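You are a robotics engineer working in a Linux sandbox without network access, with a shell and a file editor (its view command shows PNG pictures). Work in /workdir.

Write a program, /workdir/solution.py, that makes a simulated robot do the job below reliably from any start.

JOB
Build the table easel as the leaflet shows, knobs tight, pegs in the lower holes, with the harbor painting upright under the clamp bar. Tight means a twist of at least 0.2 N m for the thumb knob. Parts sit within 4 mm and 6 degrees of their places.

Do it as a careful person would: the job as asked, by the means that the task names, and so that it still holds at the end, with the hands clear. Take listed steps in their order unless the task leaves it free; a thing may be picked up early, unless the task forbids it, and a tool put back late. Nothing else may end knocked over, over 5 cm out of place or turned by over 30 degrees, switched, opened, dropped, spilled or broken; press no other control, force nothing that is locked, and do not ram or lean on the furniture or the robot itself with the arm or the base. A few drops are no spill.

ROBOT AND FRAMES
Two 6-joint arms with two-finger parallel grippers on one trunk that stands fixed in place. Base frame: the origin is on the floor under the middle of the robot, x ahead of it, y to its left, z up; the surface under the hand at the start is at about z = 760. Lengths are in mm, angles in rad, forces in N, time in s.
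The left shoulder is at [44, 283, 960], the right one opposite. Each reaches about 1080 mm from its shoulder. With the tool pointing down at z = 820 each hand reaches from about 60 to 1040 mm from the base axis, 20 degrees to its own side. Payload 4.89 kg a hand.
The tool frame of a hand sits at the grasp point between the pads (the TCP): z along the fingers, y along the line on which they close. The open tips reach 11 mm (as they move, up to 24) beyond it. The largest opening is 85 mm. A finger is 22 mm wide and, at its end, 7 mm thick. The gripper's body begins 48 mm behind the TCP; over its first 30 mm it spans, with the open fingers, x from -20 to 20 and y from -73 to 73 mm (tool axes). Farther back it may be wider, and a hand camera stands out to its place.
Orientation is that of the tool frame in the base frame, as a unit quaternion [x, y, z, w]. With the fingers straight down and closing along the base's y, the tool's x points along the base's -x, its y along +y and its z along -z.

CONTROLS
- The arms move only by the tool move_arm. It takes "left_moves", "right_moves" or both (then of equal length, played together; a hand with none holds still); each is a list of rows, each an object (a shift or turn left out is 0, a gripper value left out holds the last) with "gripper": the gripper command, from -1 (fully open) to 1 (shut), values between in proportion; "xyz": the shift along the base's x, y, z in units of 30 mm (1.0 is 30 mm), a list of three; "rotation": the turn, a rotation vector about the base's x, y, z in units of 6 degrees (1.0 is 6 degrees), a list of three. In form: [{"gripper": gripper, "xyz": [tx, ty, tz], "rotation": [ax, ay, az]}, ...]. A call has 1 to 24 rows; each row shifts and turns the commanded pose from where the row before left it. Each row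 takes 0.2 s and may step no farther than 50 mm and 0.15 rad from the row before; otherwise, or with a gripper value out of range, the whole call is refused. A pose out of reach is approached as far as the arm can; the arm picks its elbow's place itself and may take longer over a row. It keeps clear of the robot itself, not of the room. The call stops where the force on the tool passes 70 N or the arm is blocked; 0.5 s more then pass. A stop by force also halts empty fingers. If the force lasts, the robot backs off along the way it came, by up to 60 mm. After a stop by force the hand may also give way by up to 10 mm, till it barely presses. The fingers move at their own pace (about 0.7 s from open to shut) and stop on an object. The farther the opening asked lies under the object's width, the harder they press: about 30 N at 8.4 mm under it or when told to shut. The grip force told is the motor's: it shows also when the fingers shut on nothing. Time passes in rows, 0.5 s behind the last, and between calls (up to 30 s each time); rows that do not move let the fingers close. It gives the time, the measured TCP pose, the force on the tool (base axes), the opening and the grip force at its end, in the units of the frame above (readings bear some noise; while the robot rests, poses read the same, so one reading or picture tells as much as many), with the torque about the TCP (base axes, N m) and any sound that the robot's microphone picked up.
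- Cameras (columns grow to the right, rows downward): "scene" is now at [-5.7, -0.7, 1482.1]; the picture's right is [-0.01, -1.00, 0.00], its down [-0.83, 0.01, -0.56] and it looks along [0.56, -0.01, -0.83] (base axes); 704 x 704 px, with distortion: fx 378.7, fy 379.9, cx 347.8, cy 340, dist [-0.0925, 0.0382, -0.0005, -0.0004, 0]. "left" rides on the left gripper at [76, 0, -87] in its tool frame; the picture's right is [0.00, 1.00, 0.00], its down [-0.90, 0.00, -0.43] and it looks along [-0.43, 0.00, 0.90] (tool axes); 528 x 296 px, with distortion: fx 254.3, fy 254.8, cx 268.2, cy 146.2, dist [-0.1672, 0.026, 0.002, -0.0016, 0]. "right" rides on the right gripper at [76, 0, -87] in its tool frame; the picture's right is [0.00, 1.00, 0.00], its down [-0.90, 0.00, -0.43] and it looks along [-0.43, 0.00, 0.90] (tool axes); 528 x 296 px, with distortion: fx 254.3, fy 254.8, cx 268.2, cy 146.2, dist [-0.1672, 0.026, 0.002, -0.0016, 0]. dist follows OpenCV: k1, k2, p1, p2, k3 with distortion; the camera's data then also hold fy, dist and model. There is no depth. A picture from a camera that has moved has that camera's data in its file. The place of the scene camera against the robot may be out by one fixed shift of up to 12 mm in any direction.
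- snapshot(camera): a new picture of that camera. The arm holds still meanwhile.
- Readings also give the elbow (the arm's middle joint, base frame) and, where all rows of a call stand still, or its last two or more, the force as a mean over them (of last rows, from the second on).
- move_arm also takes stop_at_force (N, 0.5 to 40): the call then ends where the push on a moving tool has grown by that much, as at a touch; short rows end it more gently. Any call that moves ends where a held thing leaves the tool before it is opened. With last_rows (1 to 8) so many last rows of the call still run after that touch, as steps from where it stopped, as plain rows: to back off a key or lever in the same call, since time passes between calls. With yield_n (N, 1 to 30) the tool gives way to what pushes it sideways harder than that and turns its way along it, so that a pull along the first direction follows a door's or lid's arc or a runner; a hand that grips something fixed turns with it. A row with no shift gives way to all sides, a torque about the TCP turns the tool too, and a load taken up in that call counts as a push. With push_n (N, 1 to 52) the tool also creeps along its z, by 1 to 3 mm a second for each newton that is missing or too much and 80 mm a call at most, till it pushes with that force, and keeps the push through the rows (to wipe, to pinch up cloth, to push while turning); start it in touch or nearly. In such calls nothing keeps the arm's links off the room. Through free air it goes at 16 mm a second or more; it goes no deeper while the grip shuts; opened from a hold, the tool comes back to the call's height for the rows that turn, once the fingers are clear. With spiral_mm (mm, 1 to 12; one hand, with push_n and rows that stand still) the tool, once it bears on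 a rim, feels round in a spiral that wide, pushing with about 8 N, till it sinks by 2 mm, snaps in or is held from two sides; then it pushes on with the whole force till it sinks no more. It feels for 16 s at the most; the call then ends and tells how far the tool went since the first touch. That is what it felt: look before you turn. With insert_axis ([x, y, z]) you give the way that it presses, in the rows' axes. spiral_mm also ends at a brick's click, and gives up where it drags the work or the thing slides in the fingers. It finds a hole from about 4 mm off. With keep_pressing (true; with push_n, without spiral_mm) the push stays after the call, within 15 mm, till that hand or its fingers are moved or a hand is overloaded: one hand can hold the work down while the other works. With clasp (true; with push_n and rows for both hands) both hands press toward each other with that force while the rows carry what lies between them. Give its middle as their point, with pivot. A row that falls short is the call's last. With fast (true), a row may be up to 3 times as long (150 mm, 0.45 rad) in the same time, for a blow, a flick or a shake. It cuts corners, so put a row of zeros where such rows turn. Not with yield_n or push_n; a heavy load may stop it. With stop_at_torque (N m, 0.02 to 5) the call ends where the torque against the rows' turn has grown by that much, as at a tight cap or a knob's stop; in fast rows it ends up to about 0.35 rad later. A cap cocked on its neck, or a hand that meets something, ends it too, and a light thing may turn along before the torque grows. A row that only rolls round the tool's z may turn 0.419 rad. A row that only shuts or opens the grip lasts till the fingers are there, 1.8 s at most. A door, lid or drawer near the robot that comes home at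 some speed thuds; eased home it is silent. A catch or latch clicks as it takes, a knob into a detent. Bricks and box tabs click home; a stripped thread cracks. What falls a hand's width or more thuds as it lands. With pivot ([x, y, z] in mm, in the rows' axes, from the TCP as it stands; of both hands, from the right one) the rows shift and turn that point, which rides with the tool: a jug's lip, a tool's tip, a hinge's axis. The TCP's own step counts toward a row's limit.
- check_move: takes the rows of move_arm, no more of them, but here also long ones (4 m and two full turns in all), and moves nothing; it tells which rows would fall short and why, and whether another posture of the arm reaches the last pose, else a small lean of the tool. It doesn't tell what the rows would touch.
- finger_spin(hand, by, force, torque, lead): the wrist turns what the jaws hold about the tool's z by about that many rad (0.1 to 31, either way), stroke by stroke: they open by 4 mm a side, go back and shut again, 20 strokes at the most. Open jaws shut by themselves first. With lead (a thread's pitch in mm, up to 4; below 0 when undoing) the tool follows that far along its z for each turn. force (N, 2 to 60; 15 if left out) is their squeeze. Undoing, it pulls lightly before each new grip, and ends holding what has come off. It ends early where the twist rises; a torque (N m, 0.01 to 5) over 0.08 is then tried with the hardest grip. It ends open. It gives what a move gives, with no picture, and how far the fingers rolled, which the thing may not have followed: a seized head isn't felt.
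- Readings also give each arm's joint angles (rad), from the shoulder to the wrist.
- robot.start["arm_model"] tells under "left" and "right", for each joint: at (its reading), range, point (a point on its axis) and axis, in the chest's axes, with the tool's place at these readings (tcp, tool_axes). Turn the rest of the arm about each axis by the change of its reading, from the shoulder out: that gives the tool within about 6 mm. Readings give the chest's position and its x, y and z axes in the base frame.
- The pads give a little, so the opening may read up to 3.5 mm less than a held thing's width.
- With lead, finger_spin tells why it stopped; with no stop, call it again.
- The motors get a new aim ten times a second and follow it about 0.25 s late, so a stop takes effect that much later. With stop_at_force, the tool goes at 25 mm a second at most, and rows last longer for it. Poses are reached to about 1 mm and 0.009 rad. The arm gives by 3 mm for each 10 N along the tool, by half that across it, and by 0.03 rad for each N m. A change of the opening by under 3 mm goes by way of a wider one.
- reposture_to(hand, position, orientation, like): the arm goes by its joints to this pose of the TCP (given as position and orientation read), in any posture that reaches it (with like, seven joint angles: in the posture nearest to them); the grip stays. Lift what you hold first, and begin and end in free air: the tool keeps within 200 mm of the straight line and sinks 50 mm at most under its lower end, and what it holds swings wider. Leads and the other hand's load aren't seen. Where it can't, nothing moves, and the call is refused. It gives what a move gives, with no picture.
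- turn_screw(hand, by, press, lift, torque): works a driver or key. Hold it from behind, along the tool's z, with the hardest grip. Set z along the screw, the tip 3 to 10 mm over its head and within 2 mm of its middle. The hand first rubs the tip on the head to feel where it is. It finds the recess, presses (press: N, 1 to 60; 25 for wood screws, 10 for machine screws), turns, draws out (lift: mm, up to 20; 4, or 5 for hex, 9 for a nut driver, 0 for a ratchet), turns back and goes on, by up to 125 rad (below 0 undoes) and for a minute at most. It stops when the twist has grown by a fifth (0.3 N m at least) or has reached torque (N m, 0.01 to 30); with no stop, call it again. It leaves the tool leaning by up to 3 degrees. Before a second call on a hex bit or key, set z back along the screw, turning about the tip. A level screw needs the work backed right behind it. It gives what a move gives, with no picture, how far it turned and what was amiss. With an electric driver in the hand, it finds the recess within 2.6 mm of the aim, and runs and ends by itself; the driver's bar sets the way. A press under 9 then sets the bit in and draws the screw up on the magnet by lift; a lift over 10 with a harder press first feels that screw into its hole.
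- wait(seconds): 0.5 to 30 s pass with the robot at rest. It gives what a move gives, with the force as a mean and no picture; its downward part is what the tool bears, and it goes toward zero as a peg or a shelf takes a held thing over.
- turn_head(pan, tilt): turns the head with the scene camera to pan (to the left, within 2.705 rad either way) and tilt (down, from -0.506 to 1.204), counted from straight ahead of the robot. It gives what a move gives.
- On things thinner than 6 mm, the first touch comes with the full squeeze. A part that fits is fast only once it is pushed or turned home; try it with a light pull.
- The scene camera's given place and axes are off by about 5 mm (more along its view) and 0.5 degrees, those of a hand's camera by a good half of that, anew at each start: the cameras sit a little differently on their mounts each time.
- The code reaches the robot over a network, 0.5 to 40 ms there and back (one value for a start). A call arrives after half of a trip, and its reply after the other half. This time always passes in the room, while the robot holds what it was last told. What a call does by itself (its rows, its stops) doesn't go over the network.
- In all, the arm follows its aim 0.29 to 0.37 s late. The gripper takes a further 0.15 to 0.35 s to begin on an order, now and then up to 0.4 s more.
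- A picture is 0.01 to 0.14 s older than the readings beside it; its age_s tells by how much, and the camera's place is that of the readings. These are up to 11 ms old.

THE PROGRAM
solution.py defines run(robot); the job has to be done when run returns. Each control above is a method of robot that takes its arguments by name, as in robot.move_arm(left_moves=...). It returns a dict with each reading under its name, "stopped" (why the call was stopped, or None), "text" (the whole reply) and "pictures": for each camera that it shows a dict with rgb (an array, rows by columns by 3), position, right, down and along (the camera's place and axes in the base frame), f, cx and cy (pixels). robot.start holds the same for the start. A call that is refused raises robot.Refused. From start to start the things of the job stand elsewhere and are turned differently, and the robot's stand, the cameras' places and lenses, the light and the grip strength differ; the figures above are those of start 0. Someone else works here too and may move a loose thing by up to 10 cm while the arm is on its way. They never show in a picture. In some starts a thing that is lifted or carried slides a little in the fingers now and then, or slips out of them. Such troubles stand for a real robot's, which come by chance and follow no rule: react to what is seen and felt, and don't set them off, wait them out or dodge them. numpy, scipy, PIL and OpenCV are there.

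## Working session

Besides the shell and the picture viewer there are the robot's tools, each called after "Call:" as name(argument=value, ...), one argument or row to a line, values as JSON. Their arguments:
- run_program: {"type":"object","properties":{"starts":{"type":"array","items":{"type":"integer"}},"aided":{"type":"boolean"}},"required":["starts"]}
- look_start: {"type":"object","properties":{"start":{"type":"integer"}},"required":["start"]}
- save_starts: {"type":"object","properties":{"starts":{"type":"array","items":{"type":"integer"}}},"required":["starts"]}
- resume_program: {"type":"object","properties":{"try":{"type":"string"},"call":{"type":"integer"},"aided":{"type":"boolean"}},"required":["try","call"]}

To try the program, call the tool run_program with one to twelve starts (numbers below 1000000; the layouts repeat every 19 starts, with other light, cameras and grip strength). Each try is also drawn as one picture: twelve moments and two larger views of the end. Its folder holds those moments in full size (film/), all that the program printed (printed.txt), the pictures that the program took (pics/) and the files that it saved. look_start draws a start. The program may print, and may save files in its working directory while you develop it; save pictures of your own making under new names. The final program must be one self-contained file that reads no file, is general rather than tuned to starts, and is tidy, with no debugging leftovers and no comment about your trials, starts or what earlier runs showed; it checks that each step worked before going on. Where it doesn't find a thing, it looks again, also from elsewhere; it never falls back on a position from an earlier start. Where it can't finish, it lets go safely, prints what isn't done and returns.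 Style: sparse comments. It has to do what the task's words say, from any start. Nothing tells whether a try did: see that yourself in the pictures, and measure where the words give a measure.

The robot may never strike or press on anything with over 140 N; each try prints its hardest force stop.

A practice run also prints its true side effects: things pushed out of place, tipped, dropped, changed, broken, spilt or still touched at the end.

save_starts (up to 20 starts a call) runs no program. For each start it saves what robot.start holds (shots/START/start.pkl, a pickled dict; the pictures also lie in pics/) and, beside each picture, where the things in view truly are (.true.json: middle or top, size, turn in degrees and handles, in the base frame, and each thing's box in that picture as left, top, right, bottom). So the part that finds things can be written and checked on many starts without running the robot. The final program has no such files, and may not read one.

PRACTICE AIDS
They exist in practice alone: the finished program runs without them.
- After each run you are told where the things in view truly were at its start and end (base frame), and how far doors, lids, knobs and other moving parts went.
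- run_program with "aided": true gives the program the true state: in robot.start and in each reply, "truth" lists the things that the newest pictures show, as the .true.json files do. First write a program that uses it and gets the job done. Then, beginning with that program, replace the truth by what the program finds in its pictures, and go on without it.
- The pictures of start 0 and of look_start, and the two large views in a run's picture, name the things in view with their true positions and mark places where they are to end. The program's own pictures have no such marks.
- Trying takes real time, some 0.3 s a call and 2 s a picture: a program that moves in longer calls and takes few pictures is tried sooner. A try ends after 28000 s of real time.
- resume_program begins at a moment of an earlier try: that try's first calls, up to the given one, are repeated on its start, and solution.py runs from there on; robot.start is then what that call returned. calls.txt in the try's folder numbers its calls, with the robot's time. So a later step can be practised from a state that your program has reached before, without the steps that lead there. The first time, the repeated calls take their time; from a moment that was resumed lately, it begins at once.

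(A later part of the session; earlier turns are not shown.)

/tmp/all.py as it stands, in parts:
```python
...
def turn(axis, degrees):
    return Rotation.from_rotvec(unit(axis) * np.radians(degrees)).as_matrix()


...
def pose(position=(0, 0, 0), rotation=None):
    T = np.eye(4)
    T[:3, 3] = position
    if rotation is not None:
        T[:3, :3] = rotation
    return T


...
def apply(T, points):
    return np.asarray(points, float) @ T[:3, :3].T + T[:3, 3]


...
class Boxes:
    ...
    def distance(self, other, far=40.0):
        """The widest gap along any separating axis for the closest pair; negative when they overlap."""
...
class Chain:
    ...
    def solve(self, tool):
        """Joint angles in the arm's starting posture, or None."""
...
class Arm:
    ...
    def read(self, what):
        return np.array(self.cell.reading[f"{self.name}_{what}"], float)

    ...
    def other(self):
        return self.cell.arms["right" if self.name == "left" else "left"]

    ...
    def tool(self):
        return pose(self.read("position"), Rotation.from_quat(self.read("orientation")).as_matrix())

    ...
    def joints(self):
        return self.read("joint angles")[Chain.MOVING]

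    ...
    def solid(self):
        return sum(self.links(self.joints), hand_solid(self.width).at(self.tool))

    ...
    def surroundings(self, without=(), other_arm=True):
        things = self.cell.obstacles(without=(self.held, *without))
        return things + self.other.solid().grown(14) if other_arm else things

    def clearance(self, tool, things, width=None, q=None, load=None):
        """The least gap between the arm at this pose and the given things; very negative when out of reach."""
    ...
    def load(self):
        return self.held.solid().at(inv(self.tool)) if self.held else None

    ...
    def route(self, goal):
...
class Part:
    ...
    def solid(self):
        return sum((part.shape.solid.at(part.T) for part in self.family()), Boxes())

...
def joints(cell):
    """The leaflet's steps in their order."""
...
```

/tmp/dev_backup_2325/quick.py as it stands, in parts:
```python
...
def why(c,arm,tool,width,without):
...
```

View /tmp/m.png

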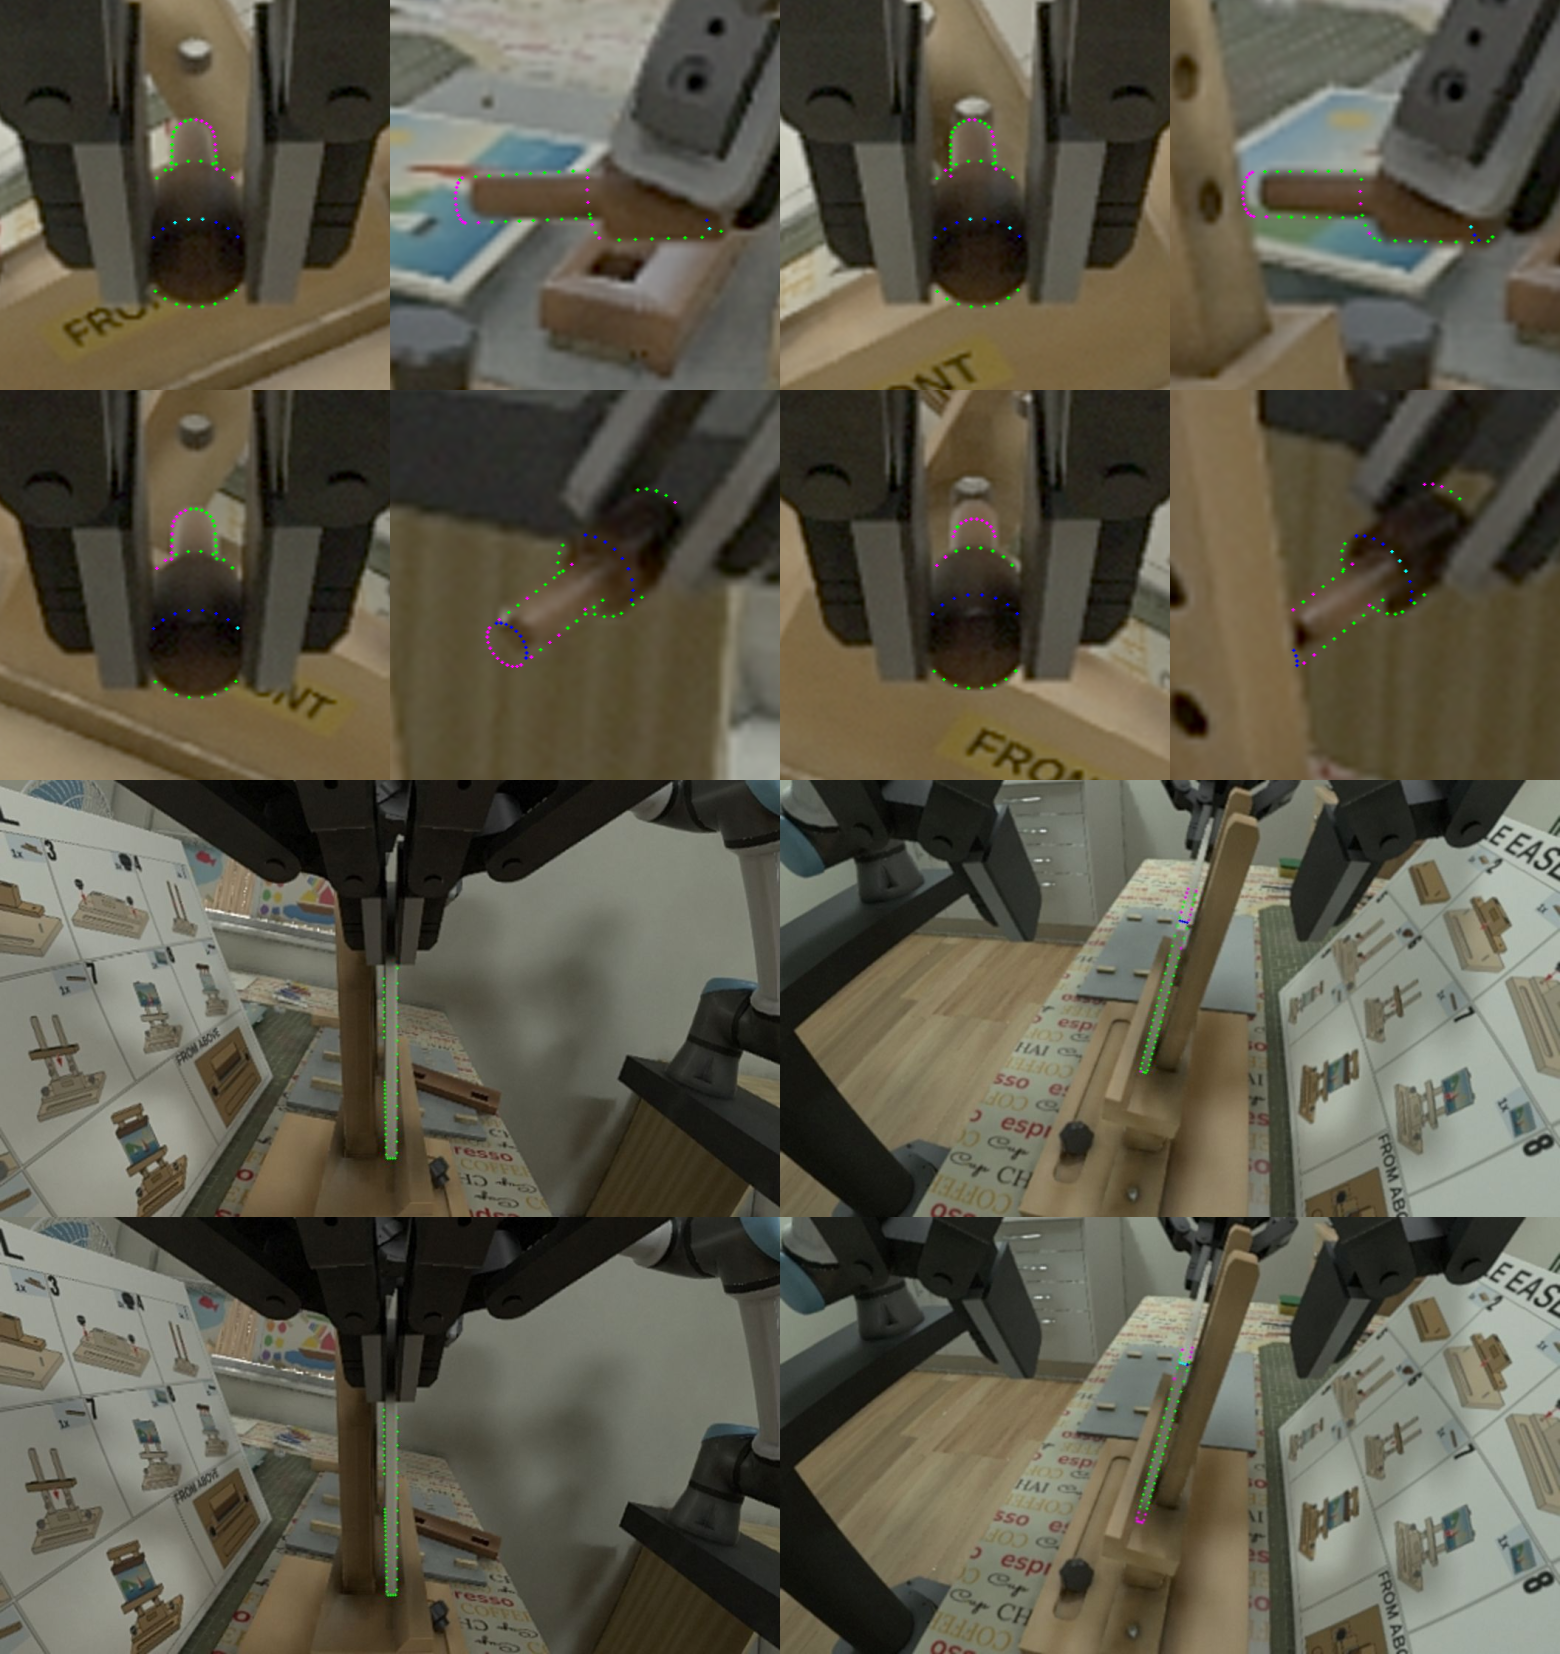

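```bash
cd /workdir; export OMP_NUM_THREADS=1; cat > /tmp/t9.py <<'E'
__name__='x'
exec(open('/workdir/dev/quick.py').read())
c=load('013_start22',579); a=c.arms['right']
print(a.tool[:3,3].round(),a.tool[:3,:3].T.round(2),a.joints.round(2),a.held.name,a.clearance(a.tool,a.surroundings(),load=a.load()),why(c,a,a.tool,a.width,[a.held]))
print(a.other.tool[:3,3].round(), a.solid().distance(a.other.solid()))
spots = [apply(c.leaflet.T, (-a.side * aside, -190, up)) for aside in (400, 320) for up in (200, 280)]
for s in spots:
  for yaw in (0,-35):
    T=pose(s,turn(Z,yaw)@a.tool[:3,:3]); q=a.chain.solve(T); print(s.round(),yaw,q.round(2),round(a.clearance(T,a.surroundings(),load=a.load())),a.route(T) is not None)
c=load('013_start22',580); a=c.arms['right']
print(a.tool[:3,3].round(),a.tool[:3,:3].T.round(2),a.joints.round(2),a.other.tool[:3,3].round())
E
python /tmp/t9.py; for s in 20 22 32 35; do echo == $s; grep -h "enter\|checkpoint aligned" runs/013_start$s/printed.txt | awk '/aligned/{if(n)print name,n,last; name=$6" "$7; n=0} /enter/{n++; last=$0} END{print name,n,last}' | cut -c1-100; done
```

```text
[588.  66. 897.] [[-0.94 -0.24 -0.24]
 [-0.09  0.87 -0.49]
 [ 0.33 -0.44 -0.84]] [0.74 0.72 1.31 1.96 2.15 0.58] peg -25.959244838436703 margin 0.69 | self 18
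[760. 128. 940.] -0.28406914043529957
[ 635. -390.  965.] 0 [ 0.    0.23  2.01  2.61  2.03 -0.26] 32 False
[ 635. -390.  965.] -35 [0.05 0.33 1.75 2.07 2.15 0.49] 32 False
[ 636. -389. 1045.] 0 [ 0.01  0.12  1.9   2.39  2.03 -0.26] 32 False
[ 636. -389. 1045.] -35 [0.05 0.26 1.63 1.87 2.15 0.49] 32 False
[ 636. -310.  965.] 0 [ 0.16  0.27  1.93  2.49  2.08 -0.09] 32 False
[ 636. -310.  965.] -35 [0.18 0.38 1.66 1.94 2.14 0.65] 32 False
[ 637. -309. 1045.] 0 [ 0.16  0.17  1.82  2.28  2.08 -0.09] 32 False
[ 637. -309. 1045.] -35 [0.18 0.31 1.53 1.74 2.14 0.65] 32 False
[588.  66. 897.] [[-0.94 -0.24 -0.24]
 [-0.09  0.87 -0.49]
 [ 0.33 -0.44 -0.84]] [0.74 0.72 1.31 1.96 2.15 0.58] [760. 128. 940.]
== 20
socket rail 1 [99 214s] enter 0.00 0 None [ 0.39  0.58 -6.84] [-0.1 -1.3 -1.1] [-0.02  0.01 -0.01]
post  2 [363 998s] enter 0.90 0 None [ 1.17 -0.27 -7.77] [ 1.4 -0.3 -0.8] [-0.03 -0.08  0.01]
post  6 [451 1154s] enter 0.90 4 stopped [ 0.32 -1.7  -4.77] [0.7 0.6 0.5] [-0.04 -0.02 -0.01]
peg  1 [513 1260s] enter 0.00 0 None [-0.62 -0.07 -7.14] [-0.6  1.1 -1.6] [-0.02  0.02  0.  ]
peg  1 [577 1368s] enter 0.00 0 None [ 0.01 -1.18 -7.06] [ 0.4  0.  -0.6] [ 0.02 -0.01  0.01]
ledge  1 [641 1479s] enter 0.00 0 None [ 0.29 -0.27 -7.47] [ 0.3  0.  -0.9] [ 0.08  0.   -0.02]
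painting  1 [750 1684s] enter 0.00 0 None [ 0.48  0.1  -7.59] [ 0.2 -0.6 -0.7] [ 0.01 -0.03  0.01]
clamp bar 1 [813 1798s] enter 0.00 0 None [-0.06 -0.45 -6.76] [-0.2  0.2 -0.1] [0.   0.   0.01]
top rail 1 [878 1921s] enter 0.00 0 None [ 0.06  0.16 -7.1 ] [ 0.5  1.1 -0.5] [ 0.02  0.01 -0.02]
== 22
socket rail 4 [112 233s] enter 0.90 2 None [-0.05  0.1  -7.53] [ 0.2  0.3 -2.2] [-0.01 -0.05 -0.01]
post  1 [306 910s] enter 0.00 0 None [ 0.77 -0.08 -7.55] [1.2 0.  0.1] [-0.1  -0.19  0.02]
post  1 [371 1020s] enter 0.00 0 stopped [-0.11  0.2  -4.93] [ 1.2 -0.6  0.5] [-0.05 -0.21 -0.08]
peg  1 [433 1123s] enter 0.00 0 stopped [ 0.12 -0.61 -4.92] [ 0.8  0.2 -0.1] [-0.01  0.01 -0.01]
peg  17 [576 1348s] enter 1.80 9 stopped [ 1.57 -2.1  -2.05] [-0.5  0.7 -0.7] [ 0.02  0.01 -0.02]
== 32
socket rail 1 [95 211s] enter 0.00 0 None [ 0.01 -0.11 -7.43] [-0.3  0.2 -2.5] [-0.01 -0.04  0.05]
post  1 [357 986s] enter 0.00 0 stopped [ 1.21  0.24 -5.05] [ 0.  -1.4 -1.2] [-0.24 -0.05 -0.03]
post  1 [412 1083s] enter 0.00 0 stopped [ 0.16 -0.13 -4.89] [ 0.8 -0.1  0.4] [ 0.01 -0.02 -0.03]
peg  1 [475 1189s] enter 0.00 0 stopped [-0.3  -0.55 -4.88] [ 1.  -0.2 -0.6] [0.04 0.03 0.  ]
peg  2 [539 1300s] enter 0.90 0 None [ 0.83 -1.14 -7.88] [-1.1  0.4  2.2] [-0.02 -0.06  0.  ]
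ledge  1 [637 1464s] enter 0.00 0 None [ 0.3  -1.01 -6.43] [-0.7 -0.3  0.3] [ 0.04  0.01 -0.03]
painting  1 [739 1661s] enter 0.00 0 None [ 0.29 -0.23 -7.38] [-0.1 -0.8  0.1] [0.04 0.01 0.02]
clamp bar 1 [801 1772s] enter 0.00 0 None [ 0.11 -0.52 -6.87] [-0.3 -0.4 -1.2] [ 0.04 -0.01  0.  ]
top rail 1 [922 2029s] enter 0.00 0 None [ 0.04 -1.17 -6.75] [0.6 0.1 0.3] [ 0.01 -0.06 -0.02]
== 35
socket rail 1 [99 216s] enter 0.00 0 None [-0.76  0.15 -5.67] [ 0.3 -0.1 -2. ] [-0.02  0.    0.04]
post  2 [659 1609s] enter 0.90 0 None [ 1.05 -0.62 -6.21] [ 1.4 -0.6  1.3] [-0.05 -0.22 -0.02]
post  1 [722 1727s] enter 0.00 0 stopped [ 0.91  0.26 -4.87] [-0.5 -0.2  0.6] [-0.11  0.04  0.01]
peg  5 [807 1868s] enter 0.90 3 None [-0.33 -0.66 -7.19] [-0.1  0.5 -0.5] [-0.03  0.06 -0.01]
peg  1 [875 1978s] enter 0.00 0 None [ 0.58 -0.24 -6.72] [-1.3  0.9 -0.1] [0.03 0.02 0.07]
ledge  1 [937 2096s] enter 0.00 0 None [-0.34 -1.13 -8.21] [-0.2 -0.5 -0.6] [ 0.09 -0.02 -0.02]
painting  1 [1046 2309s] enter 0.00 0 None [ 0.17 -0.03 -6.69] [ 0.5  0.1 -0.4] [0.02 0.01 0.01]
clamp bar 1 [1106 2421s] enter 0.00 0 None [-0.36 -0.62 -5.48] [-0.3  0.5 -0.3] [ 0.01  0.03 -0.02]
top rail 1 [1167 2533s] enter 0.00 0 None [ 0.32 -0.56 -5.86] [ 0.6 -0.8 -0.8] [ 0.01 -0.02  0.  ]
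```

```bash
cd /workdir; for s in 20 22 32 35; do echo == $s; grep -h "\] grip\|touch\|spin \|home\|result" runs/013_start$s/printed.txt | grep -v "^s " | cut -c1-100 | sed 's/^\[[0-9]* [0-9]*s\] //' | awk '/^grip/{print; next} {print "      " substr($0,1,60)}' | grep -v "spin None" ; done | head -150
```

```text
== 20
grip socket rail sup 0.65 weak 0.62 len 1000 d=[ 1.8 -0.2  2. ] r=[ 0.5 -0.3  0.1]
grip socket rail sup 0.64 weak 0.53 len 997 d=[ 0.2 -0.3 -0.5] r=[-0.1 -0.   0.1]
      home stopped [-0.39  0.46 -0.35] [-0.1 -0.6  1.5] [-0.07  0.
      result [ 0.15  0.85 -0.29] 0.33
grip knob sup 0.38 weak 0.31 len 213 d=[-1.2 -1.5 -0.7] r=[-1.9  3.2  0. ]
grip knob sup 0.37 weak 0.32 len 197 d=[-1.5 -1.1  0.5] r=[-4.   6.8  0. ]
grip knob sup 0.29 weak 0.22 len 189 d=[-2.4 -1.1  3.4] r=[ 3.8 -6.5  0. ]
      touch stopped [-0.01 -0.09  7.21] [-0.8  0.  -0.9]
      spin the grip shut on nothing : 17.401 [614.7  43.  841.4] 1
      result [-0.02  0.44  2.47] 0.02
      spin the twist at the wrist rose to the torque asked for : 4
      result [ 0.55 -1.09 -0.52] 0.03
grip knob sup 0.41 weak 0.30 len 245 d=[ 0.2 -1.  -0.6] r=[ 1.4 -2.3 -0. ]
grip knob sup 0.34 weak 0.26 len 242 d=[0.8 0.4 0.2] r=[ 0.8 -1.4 -0. ]
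      touch stopped [0.29 0.08 4.95] [ 0.1 -0.8 -0.2]
      spin the twist at the wrist rose to the torque asked for : 4
      result [ 1.28 -0.05 -0.85] 0.03
grip post sup 0.76 weak 0.62 len 727 d=[-0.7 -1.9  0.1] r=[ 0.  -0.  -0.4]
grip post sup 0.71 weak 0.57 len 725 d=[-0.2 -0.1  0.1] r=[-0.1 -0.1 -0.5]
      home stopped [ 1.08  1.68 -1.51] [0.6 0.1 1.4] [-0.08 -0.11 
      result [ 1.01 -0.4  -1.1 ] 0.89
grip post sup 0.75 weak 0.61 len 754 d=[-0.7 -3.2 -1.9] r=[-0.6  0.  -0. ]
grip post sup 0.73 weak 0.58 len 793 d=[0.2 0.3 0.1] r=[ 0.3 -0.2 -0.3]
      home None [ 0.54  1.14 -5.26] [ 4.2 -0.7 14. ] [ 0.   -0.33 
      result [ 0.38 -0.27 -0.97] 0.82
grip peg sup 0.58 weak 0.41 len 226 d=[-0.   0.9  0. ] r=[-0.5  0.   0. ]
grip peg sup 0.61 weak 0.49 len 227 d=[-1.   0.3  0.3] r=[-0.   0.2  0.8]
      home stopped [-0.8   0.46 -1.18] [-0.6  0.6  1.5] [-0.01  0.
      result [-1.   -2.14 -1.23] 0.87
grip peg sup 0.63 weak 0.49 len 131 d=[-0.8  0.1 -0.3] r=[-1.7  0.2 -0.2]
grip peg sup 0.67 weak 0.61 len 114 d=[-0.1 -0.6  0. ] r=[-0.4  0.  -0.2]
      home stopped [-0.34 -1.5  11.08] [-0.4  0.3  0.2] [0.02 0.02
      home stopped [-0.2  -0.36  0.95] [-1.5  0.7  0.3] [-0.05  0.
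      result [ 0.92 -1.55 -0.88] 0.63
grip ledge sup 0.67 weak 0.64 len 910 d=[-0.7  0.9  0.3] r=[0.6 0.2 0.1]
grip ledge sup 0.69 weak 0.65 len 953 d=[ 0.2 -0.2  0.1] r=[ 0.  -0.  -0.2]
      home stopped [ 0.16 -0.33 -0.21] [ 0.3 -0.7  1.4] [-0.06 -0.
      result [ 0.09 -0.85 -0.8 ] 0.55
grip painting sup 0.50 weak 0.43 len 1496 d=[ 4.1 -1.1  0.1] r=[ 0.5 -0.6  1.1]
grip painting sup 0.56 weak 0.45 len 1165 d=[-1.2  0.3  0.9] r=[-0.6  0.6 -1.4]
grip painting sup 0.73 weak 0.68 len 589 d=[2.  1.2 0.1] r=[-0.4 -0.3  3.2]
grip painting sup 0.79 weak 0.77 len 563 d=[4.1 1.9 0.3] r=[-0.1  0.1  5.1]
grip painting sup 0.73 weak 0.69 len 597 d=[-2.9 -4.3 -0.2] r=[ 0.  -0.1 -3.5]
grip painting sup 0.76 weak 0.74 len 613 d=[-3.2  1.7  0.1] r=[-0.  -0.  -3.9]
      home stopped [ 0.94  0.13 -1.48] [ 0.2 -0.1  0.7] [-0.03  0.
      result [0.81 1.68 2.29] 0.97
grip clamp bar sup 0.77 weak 0.68 len 978 d=[-0.1  0.3  0.3] r=[-0.5 -0.  -0. ]
grip clamp bar sup 0.74 weak 0.70 len 1093 d=[-0.4 -0.2 -0.5] r=[-0.3 -0.  -0. ]
      home stopped [ 0.09 -1.02 -1.15] [ 0.1 -0.6  0.5] [ 0.01 -0.
      result [-0.03 -0.17 -1.27] 2.31
grip top rail sup 0.68 weak 0.57 len 592 d=[-0.9  0.2 -0.6] r=[-0.2 -0.2 -0. ]
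grip top rail sup 0.71 weak 0.68 len 531 d=[ 0.1 -0.2 -0.4] r=[-0.1 -0.1 -0. ]
      home stopped [ 0.44 -1.18  0.08] [ 0.5 -0.3  0.2] [ 0.01 -0.
      result [0.72 0.07 0.19] 0.17
== 22
grip socket rail sup 0.67 weak 0.66 len 1016 d=[-0.   0.3  1.2] r=[-0.2  0.1  0. ]
grip socket rail sup 0.61 weak 0.58 len 821 d=[-0.3 -0.   0.1] r=[ 0.1  0.  -0.1]
      home stopped [0.06 0.56 0.36] [-1.   1.1  0.6] [ 0.02 -0.07 
      result [ 0.25  0.43 -0.13] 0.34
grip knob sup 0.38 weak 0.31 len 221 d=[ 1.2 -0.7 -0.1] r=[-1.  -1.7 -0. ]
grip knob sup 0.36 weak 0.31 len 198 d=[ 3.6 -2.   5.5] r=[2.3 4.  0. ]
      touch stopped [-0.52 -0.12  6.65] [1.2 0.8 0.5]
      spin the twist at the wrist rose to the torque asked for : 6
      result [-0.47 -0.12  1.09] 0.02
grip knob sup 0.35 weak 0.34 len 264 d=[ 2.7 -1.2  0.1] r=[-4.2 -7.7  0. ]
grip knob sup 0.33 weak 0.32 len 253 d=[ 1.2 -0.7  0.3] r=[-1.1 -2.  -0. ]
      touch stopped [ 0.79 -1.1   5.23] [-1.7 -0.6 -1.1]
      spin the twist at the wrist rose to the torque asked for : 3
      result [-0.17  0.05 -0.72] 0.05
grip post sup 0.85 weak 0.71 len 771 d=[-0.6 -2.2 -1. ] r=[-0.6  0.2  0.5]
grip post sup 0.86 weak 0.68 len 819 d=[ 0.2 -0.2 -0.4] r=[-0.  -0.1  0.3]
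      home stopped [ 0.67 -0.01 -1.1 ] [ 2.1 -0.7  0.6] [-0.09 -0.
      result [ 1.07  0.25 -1.28] 0.64
grip post sup 0.87 weak 0.77 len 675 d=[-0.7 -1.5 -1.4] r=[ 0.2  0.4 -0.6]
grip post sup 0.88 weak 0.75 len 697 d=[0.1 0.1 0.4] r=[-0.1  0.  -0.4]
      home stopped [ 0.01  1.4  -1.11] [2.4 0.  1. ] [-0.03 -0.16 
      result [-0.22  0.29 -1.09] 0.84
grip peg sup 0.60 weak 0.40 len 217 d=[0.4 0.8 0.7] r=[-2.  -0.   1.7]
grip peg sup 0.66 weak 0.52 len 213 d=[-0.2  0.4 -0.1] r=[ 0.3 -0.1  0.8]
      home stopped [ 0.39  0.13 -1.22] [-0.3 -0.6 -0.7] [0.03 0.01
      result [ 0.27 -1.43 -0.61] 0.83
grip peg sup 0.55 weak 0.48 len 194 d=[-0.4 -0.7  0.2] r=[-2.3  0.  -1. ]
grip peg sup 0.61 weak 0.55 len 143 d=[ 0.6 -0.5 -0.4] r=[-5.  -0.  -3.3]
== 32
grip socket rail sup 0.66 weak 0.62 len 943 d=[-1.1  0.1  1.8] r=[-0.5  0.8  0. ]
grip socket rail sup 0.57 weak 0.56 len 1059 d=[0.7 0.6 0. ] r=[ 0.8 -0.2  0.4]
      home stopped [-0.24  0.02  0.57] [0.  0.3 0.9] [ 0.04 -0.02 
      result [-0.69 -0.07  0.35] 0.36
grip knob sup 0.46 weak 0.38 len 400 d=[ 0.8 -0.2  0.3] r=[ 0.3 -2.2  0. ]
grip knob sup 0.43 weak 0.36 len 411 d=[ 0.6  0.  -1.3] r=[-0.1  0.9 -0. ]
grip knob sup 0.42 weak 0.34 len 236 d=[-0.8 -0.4  0.3] r=[-1.2  2.3  0. ]
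grip knob sup 0.36 weak 0.33 len 262 d=[4.4 2.9 3.1] r=[-0.7  1.3 -0. ]
      touch stopped [ 0.73 -0.17  4.97] [-1.6 -0.8 -0.5]
      spin the twist at the wrist rose to the torque asked for : 4
      result [ 0.1  -0.66  0.29] 0.03
grip post sup 0.86 weak 0.68 len 698 d=[ 0.1 -1.8 -1.5] r=[-0.4  0.2  0.4]
grip post sup 0.85 weak 0.70 len 736 d=[-0.4  0.3  0. ] r=[0.1 0.1 0. ]
      home stopped [1.25 0.66 1.36] [ 2.8 -2.7 -3.2] [-0.2  -0.25 
      result [ 1.9  -0.07 -1.75] 0.63
grip post sup 0.88 weak 0.86 len 611 d=[-0.1  0.   0.3] r=[ 0.2  0.1 -0.2]
grip post sup 0.87 weak 0.84 len 652 d=[-0.5 -0.3 -0.4] r=[ 0.   0.2 -0.1]
      home stopped [ 0.26 -1.04 30.21] [ 0.2  0.  -0.6] [-0.05  0.
      home stopped [-0.44  1.69 -1.79] [ 2.8 -0.1  1.4] [ 0.   -0.
      result [ 0.25  0.06 -1.84] 0.83
grip peg sup 0.62 weak 0.46 len 207 d=[0.5 0.5 0.4] r=[-1.9 -0.   0.9]
grip peg sup 0.64 weak 0.42 len 196 d=[-0.2 -0.1  0.2] r=[0.1 0.  0.9]
      home stopped [-0.84  0.35 -1.18] [-0.4 -0.1 -0.4] [-0.01  0.
      result [-0.84 -1.35 -0.79] 0.27
grip peg sup 0.66 weak 0.62 len 111 d=[ 0.1 -2.1  1. ] r=[-4.9 -0.1 -1.7]
grip peg sup 0.72 weak 0.60 len 108 d=[-0.5  0.1  0.4] r=[2.5 0.1 0.8]
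      home stopped [ 0.73 -1.1  10.19] [ 1.3  0.7 -0.7] [ 0.04 -0.
      home stopped [ 0.35 -1.03 10.83] [0.2 0.  0.1] [ 0.03 -0.02 
      home stopped [ 0.55 -0.79 10.67] [ 0.4  0.7 -0.2] [0.04 0.01
      home stopped [ 0.69 -1.05 10.93] [-0.5  0.4  0.6] [-0.01 -0.
      home stopped [ 0.43 -0.79 10.17] [ 0.9  0.1 -0.2] [ 0.   -0.
      result [ 0.22 -1.78 11.31] 0.41
      result [ 1.41 -1.35  9.47] 1.58
      home stopped [ 0.66 -0.73 -2.18] [0.2 0.5 3.4] [-0.03 -0.04 
      result [ 1.16 -0.68 -2.12] 0.46
grip ledge sup 0.69 weak 0.55 len 1358 d=[-0.7  0.3  0.6] r=[0.5 0.1 0.3]
grip ledge sup 0.67 weak 0.60 len 1398 d=[ 0.3 -0.1  0.2] r=[-0.1 -0.1  0. ]
      home stopped [ 0.99 -2.   -0.08] [-1.5  2.4  0.7] [-0.1   0.
      result [ 0.67 -2.12  0.94] 1.00
grip painting sup 0.54 weak 0.50 len 1634 d=[ 5.7 -9.8 -0.4] r=[ 0.2 -0.   4.8]
grip painting sup 0.63 weak 0.63 len 1641 d=[0.4 0.5 0.3] r=[ 0.1  0.2 -0.4]
grip painting sup 0.73 weak 0.67 len 765 d=[-0.7  2.3 -0.2] r=[ 1.1 -0.   0.1]
grip painting sup 0.77 weak 0.61 len 881 d=[ 0.8 -0.1  0.1] r=[-0.2  0.2 -0.1]
      home stopped [ 0.13 -0.37  0.48] [-0.4  0.3  0.4] [-0.03  0.
      result [ 0.19  0.96 -0.93] 1.27
grip clamp bar sup 0.70 weak 0.68 len 801 d=[0.6 0.6 1.7] r=[ 0.2 -0.2  0.3]
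grip clamp bar sup 0.67 weak 0.60 len 971 d=[-0.1 -0.2 -0.3] r=[-0.   0.1  0.1]
      home stopped [ 0.44 -0.76 -0.52] [-0.2 -0.3  1.2] [-0.05 -0.
      result [ 0.44 -0.6  -0.81] 3.72
grip top rail sup 0.82 weak 0.76 len 667 d=[-0.2  0.7 -0.2] r=[-0.8  0.3  0.2]
grip top rail sup 0.83 weak 0.78 len 646 d=[ 0.1  0.  -0.1] r=[-0.1  0.2  0.2]
      home stopped [ 0.26 -1.09 -0.03] [-0.2 -0.7  0.9] [0.01 0.02
      result [ 0.09 -0.07  0.63] 0.35
== 35
grip socket rail sup 0.60 weak 0.55 len 1025 d=[-1.   1.   2.4] r=[-0.8  0.8 -0.2]
grip socket rail sup 0.61 weak 0.53 len 822 d=[-0.1  0.5 -0.2] r=[0.3 0.1 0.1]
      home stopped [-0.63 -0.32  0.53] [ 1.2 -1.1  0. ] [0.02 0.04
      result [-0.82 -0.69  0.25] 0.20
grip knob sup 0.41 weak 0.34 len 283 d=[-0.7 -0.2  1.4] r=[0.1 0.1 0. ]
grip knob sup 0.42 weak 0.36 len 278 d=[-0.7 -0.5 -0.4] r=[-3.2  5.4 -0. ]
grip knob sup 0.35 weak 0.29 len 264 d=[-0.5  0.1  0.5] r=[ 0.1 -0.1  0. ]
      touch stopped [ 0.61 -0.33  6.26] [0.4 0.7 0.4]
      spin the grip shut on nothing : 1.745
grip knob sup 0.43 weak 0.32 len 244 d=[-0.6 -0.4  0.5] r=[-0.7  1.5  0. ]
grip knob sup 0.37 weak 0.29 len 240 d=[-0.5 -0.1 -0.3] r=[-0.1  0.4  0. ]
```

```bash
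cd /workdir; ls; ls dev; wc -l dev/*.py
```

```text
dev
pics
runs
shots
solution.py
start0
base0.py
build.py
cal0.py
cal003.npy
cal005.pkl
data.py
dims.py
dry.py
e_drive.py
e_settle.py
fake.py
found1.pkl
found11.pkl
found12.pkl
found13.pkl
found14.pkl
found16.pkl
found17.pkl
found18.pkl
found4.pkl
found6.pkl
found7.pkl
mont.py
off.py
orth.py
p1_geom.py
p2_kin.py
p3_view.py
p4_shape.py
p5_fit.py
p6_arm.py
p7_cell.py
p8_grasp.py
p9_job.py
quick.py
shapes_par.py
st.py
t_cal.py
t_find.py
t_find2.py
t_knob.py
t_leaf.py
t_map.py
t_plan.py
t_refit.py
worlds.pkl
worlds.py
worlds2.py
x_dev.py
x_survey.py
zoom.py
    34 dev/base0.py
     7 dev/build.py
    70 dev/cal0.py
    44 dev/data.py
    44 dev/dims.py
    61 dev/dry.py
    15 dev/e_drive.py
    16 dev/e_settle.py
    22 dev/fake.py
    17 dev/mont.py
    44 dev/off.py
    19 dev/orth.py
   172 dev/p1_geom.py
   126 dev/p2_kin.py
   208 dev/p3_view.py
   240 dev/p4_shape.py
   196 dev/p5_fit.py
   250 dev/p6_arm.py
   262 dev/p7_cell.py
   343 dev/p8_grasp.py
   341 dev/p9_job.py
    26 dev/quick.py
    46 dev/shapes_par.py
     6 dev/st.py
    11 dev/t_cal.py
    16 dev/t_find.py
    16 dev/t_find2.py
    14 dev/t_knob.py
    11 dev/t_leaf.py
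    16 dev/t_map.py
    12 dev/t_plan.py
     4 dev/t_refit.py
    13 dev/worlds.py
    25 dev/worlds2.py
   117 dev/x_dev.py
    28 dev/x_survey.py
    13 dev/zoom.py
  2905 total
```

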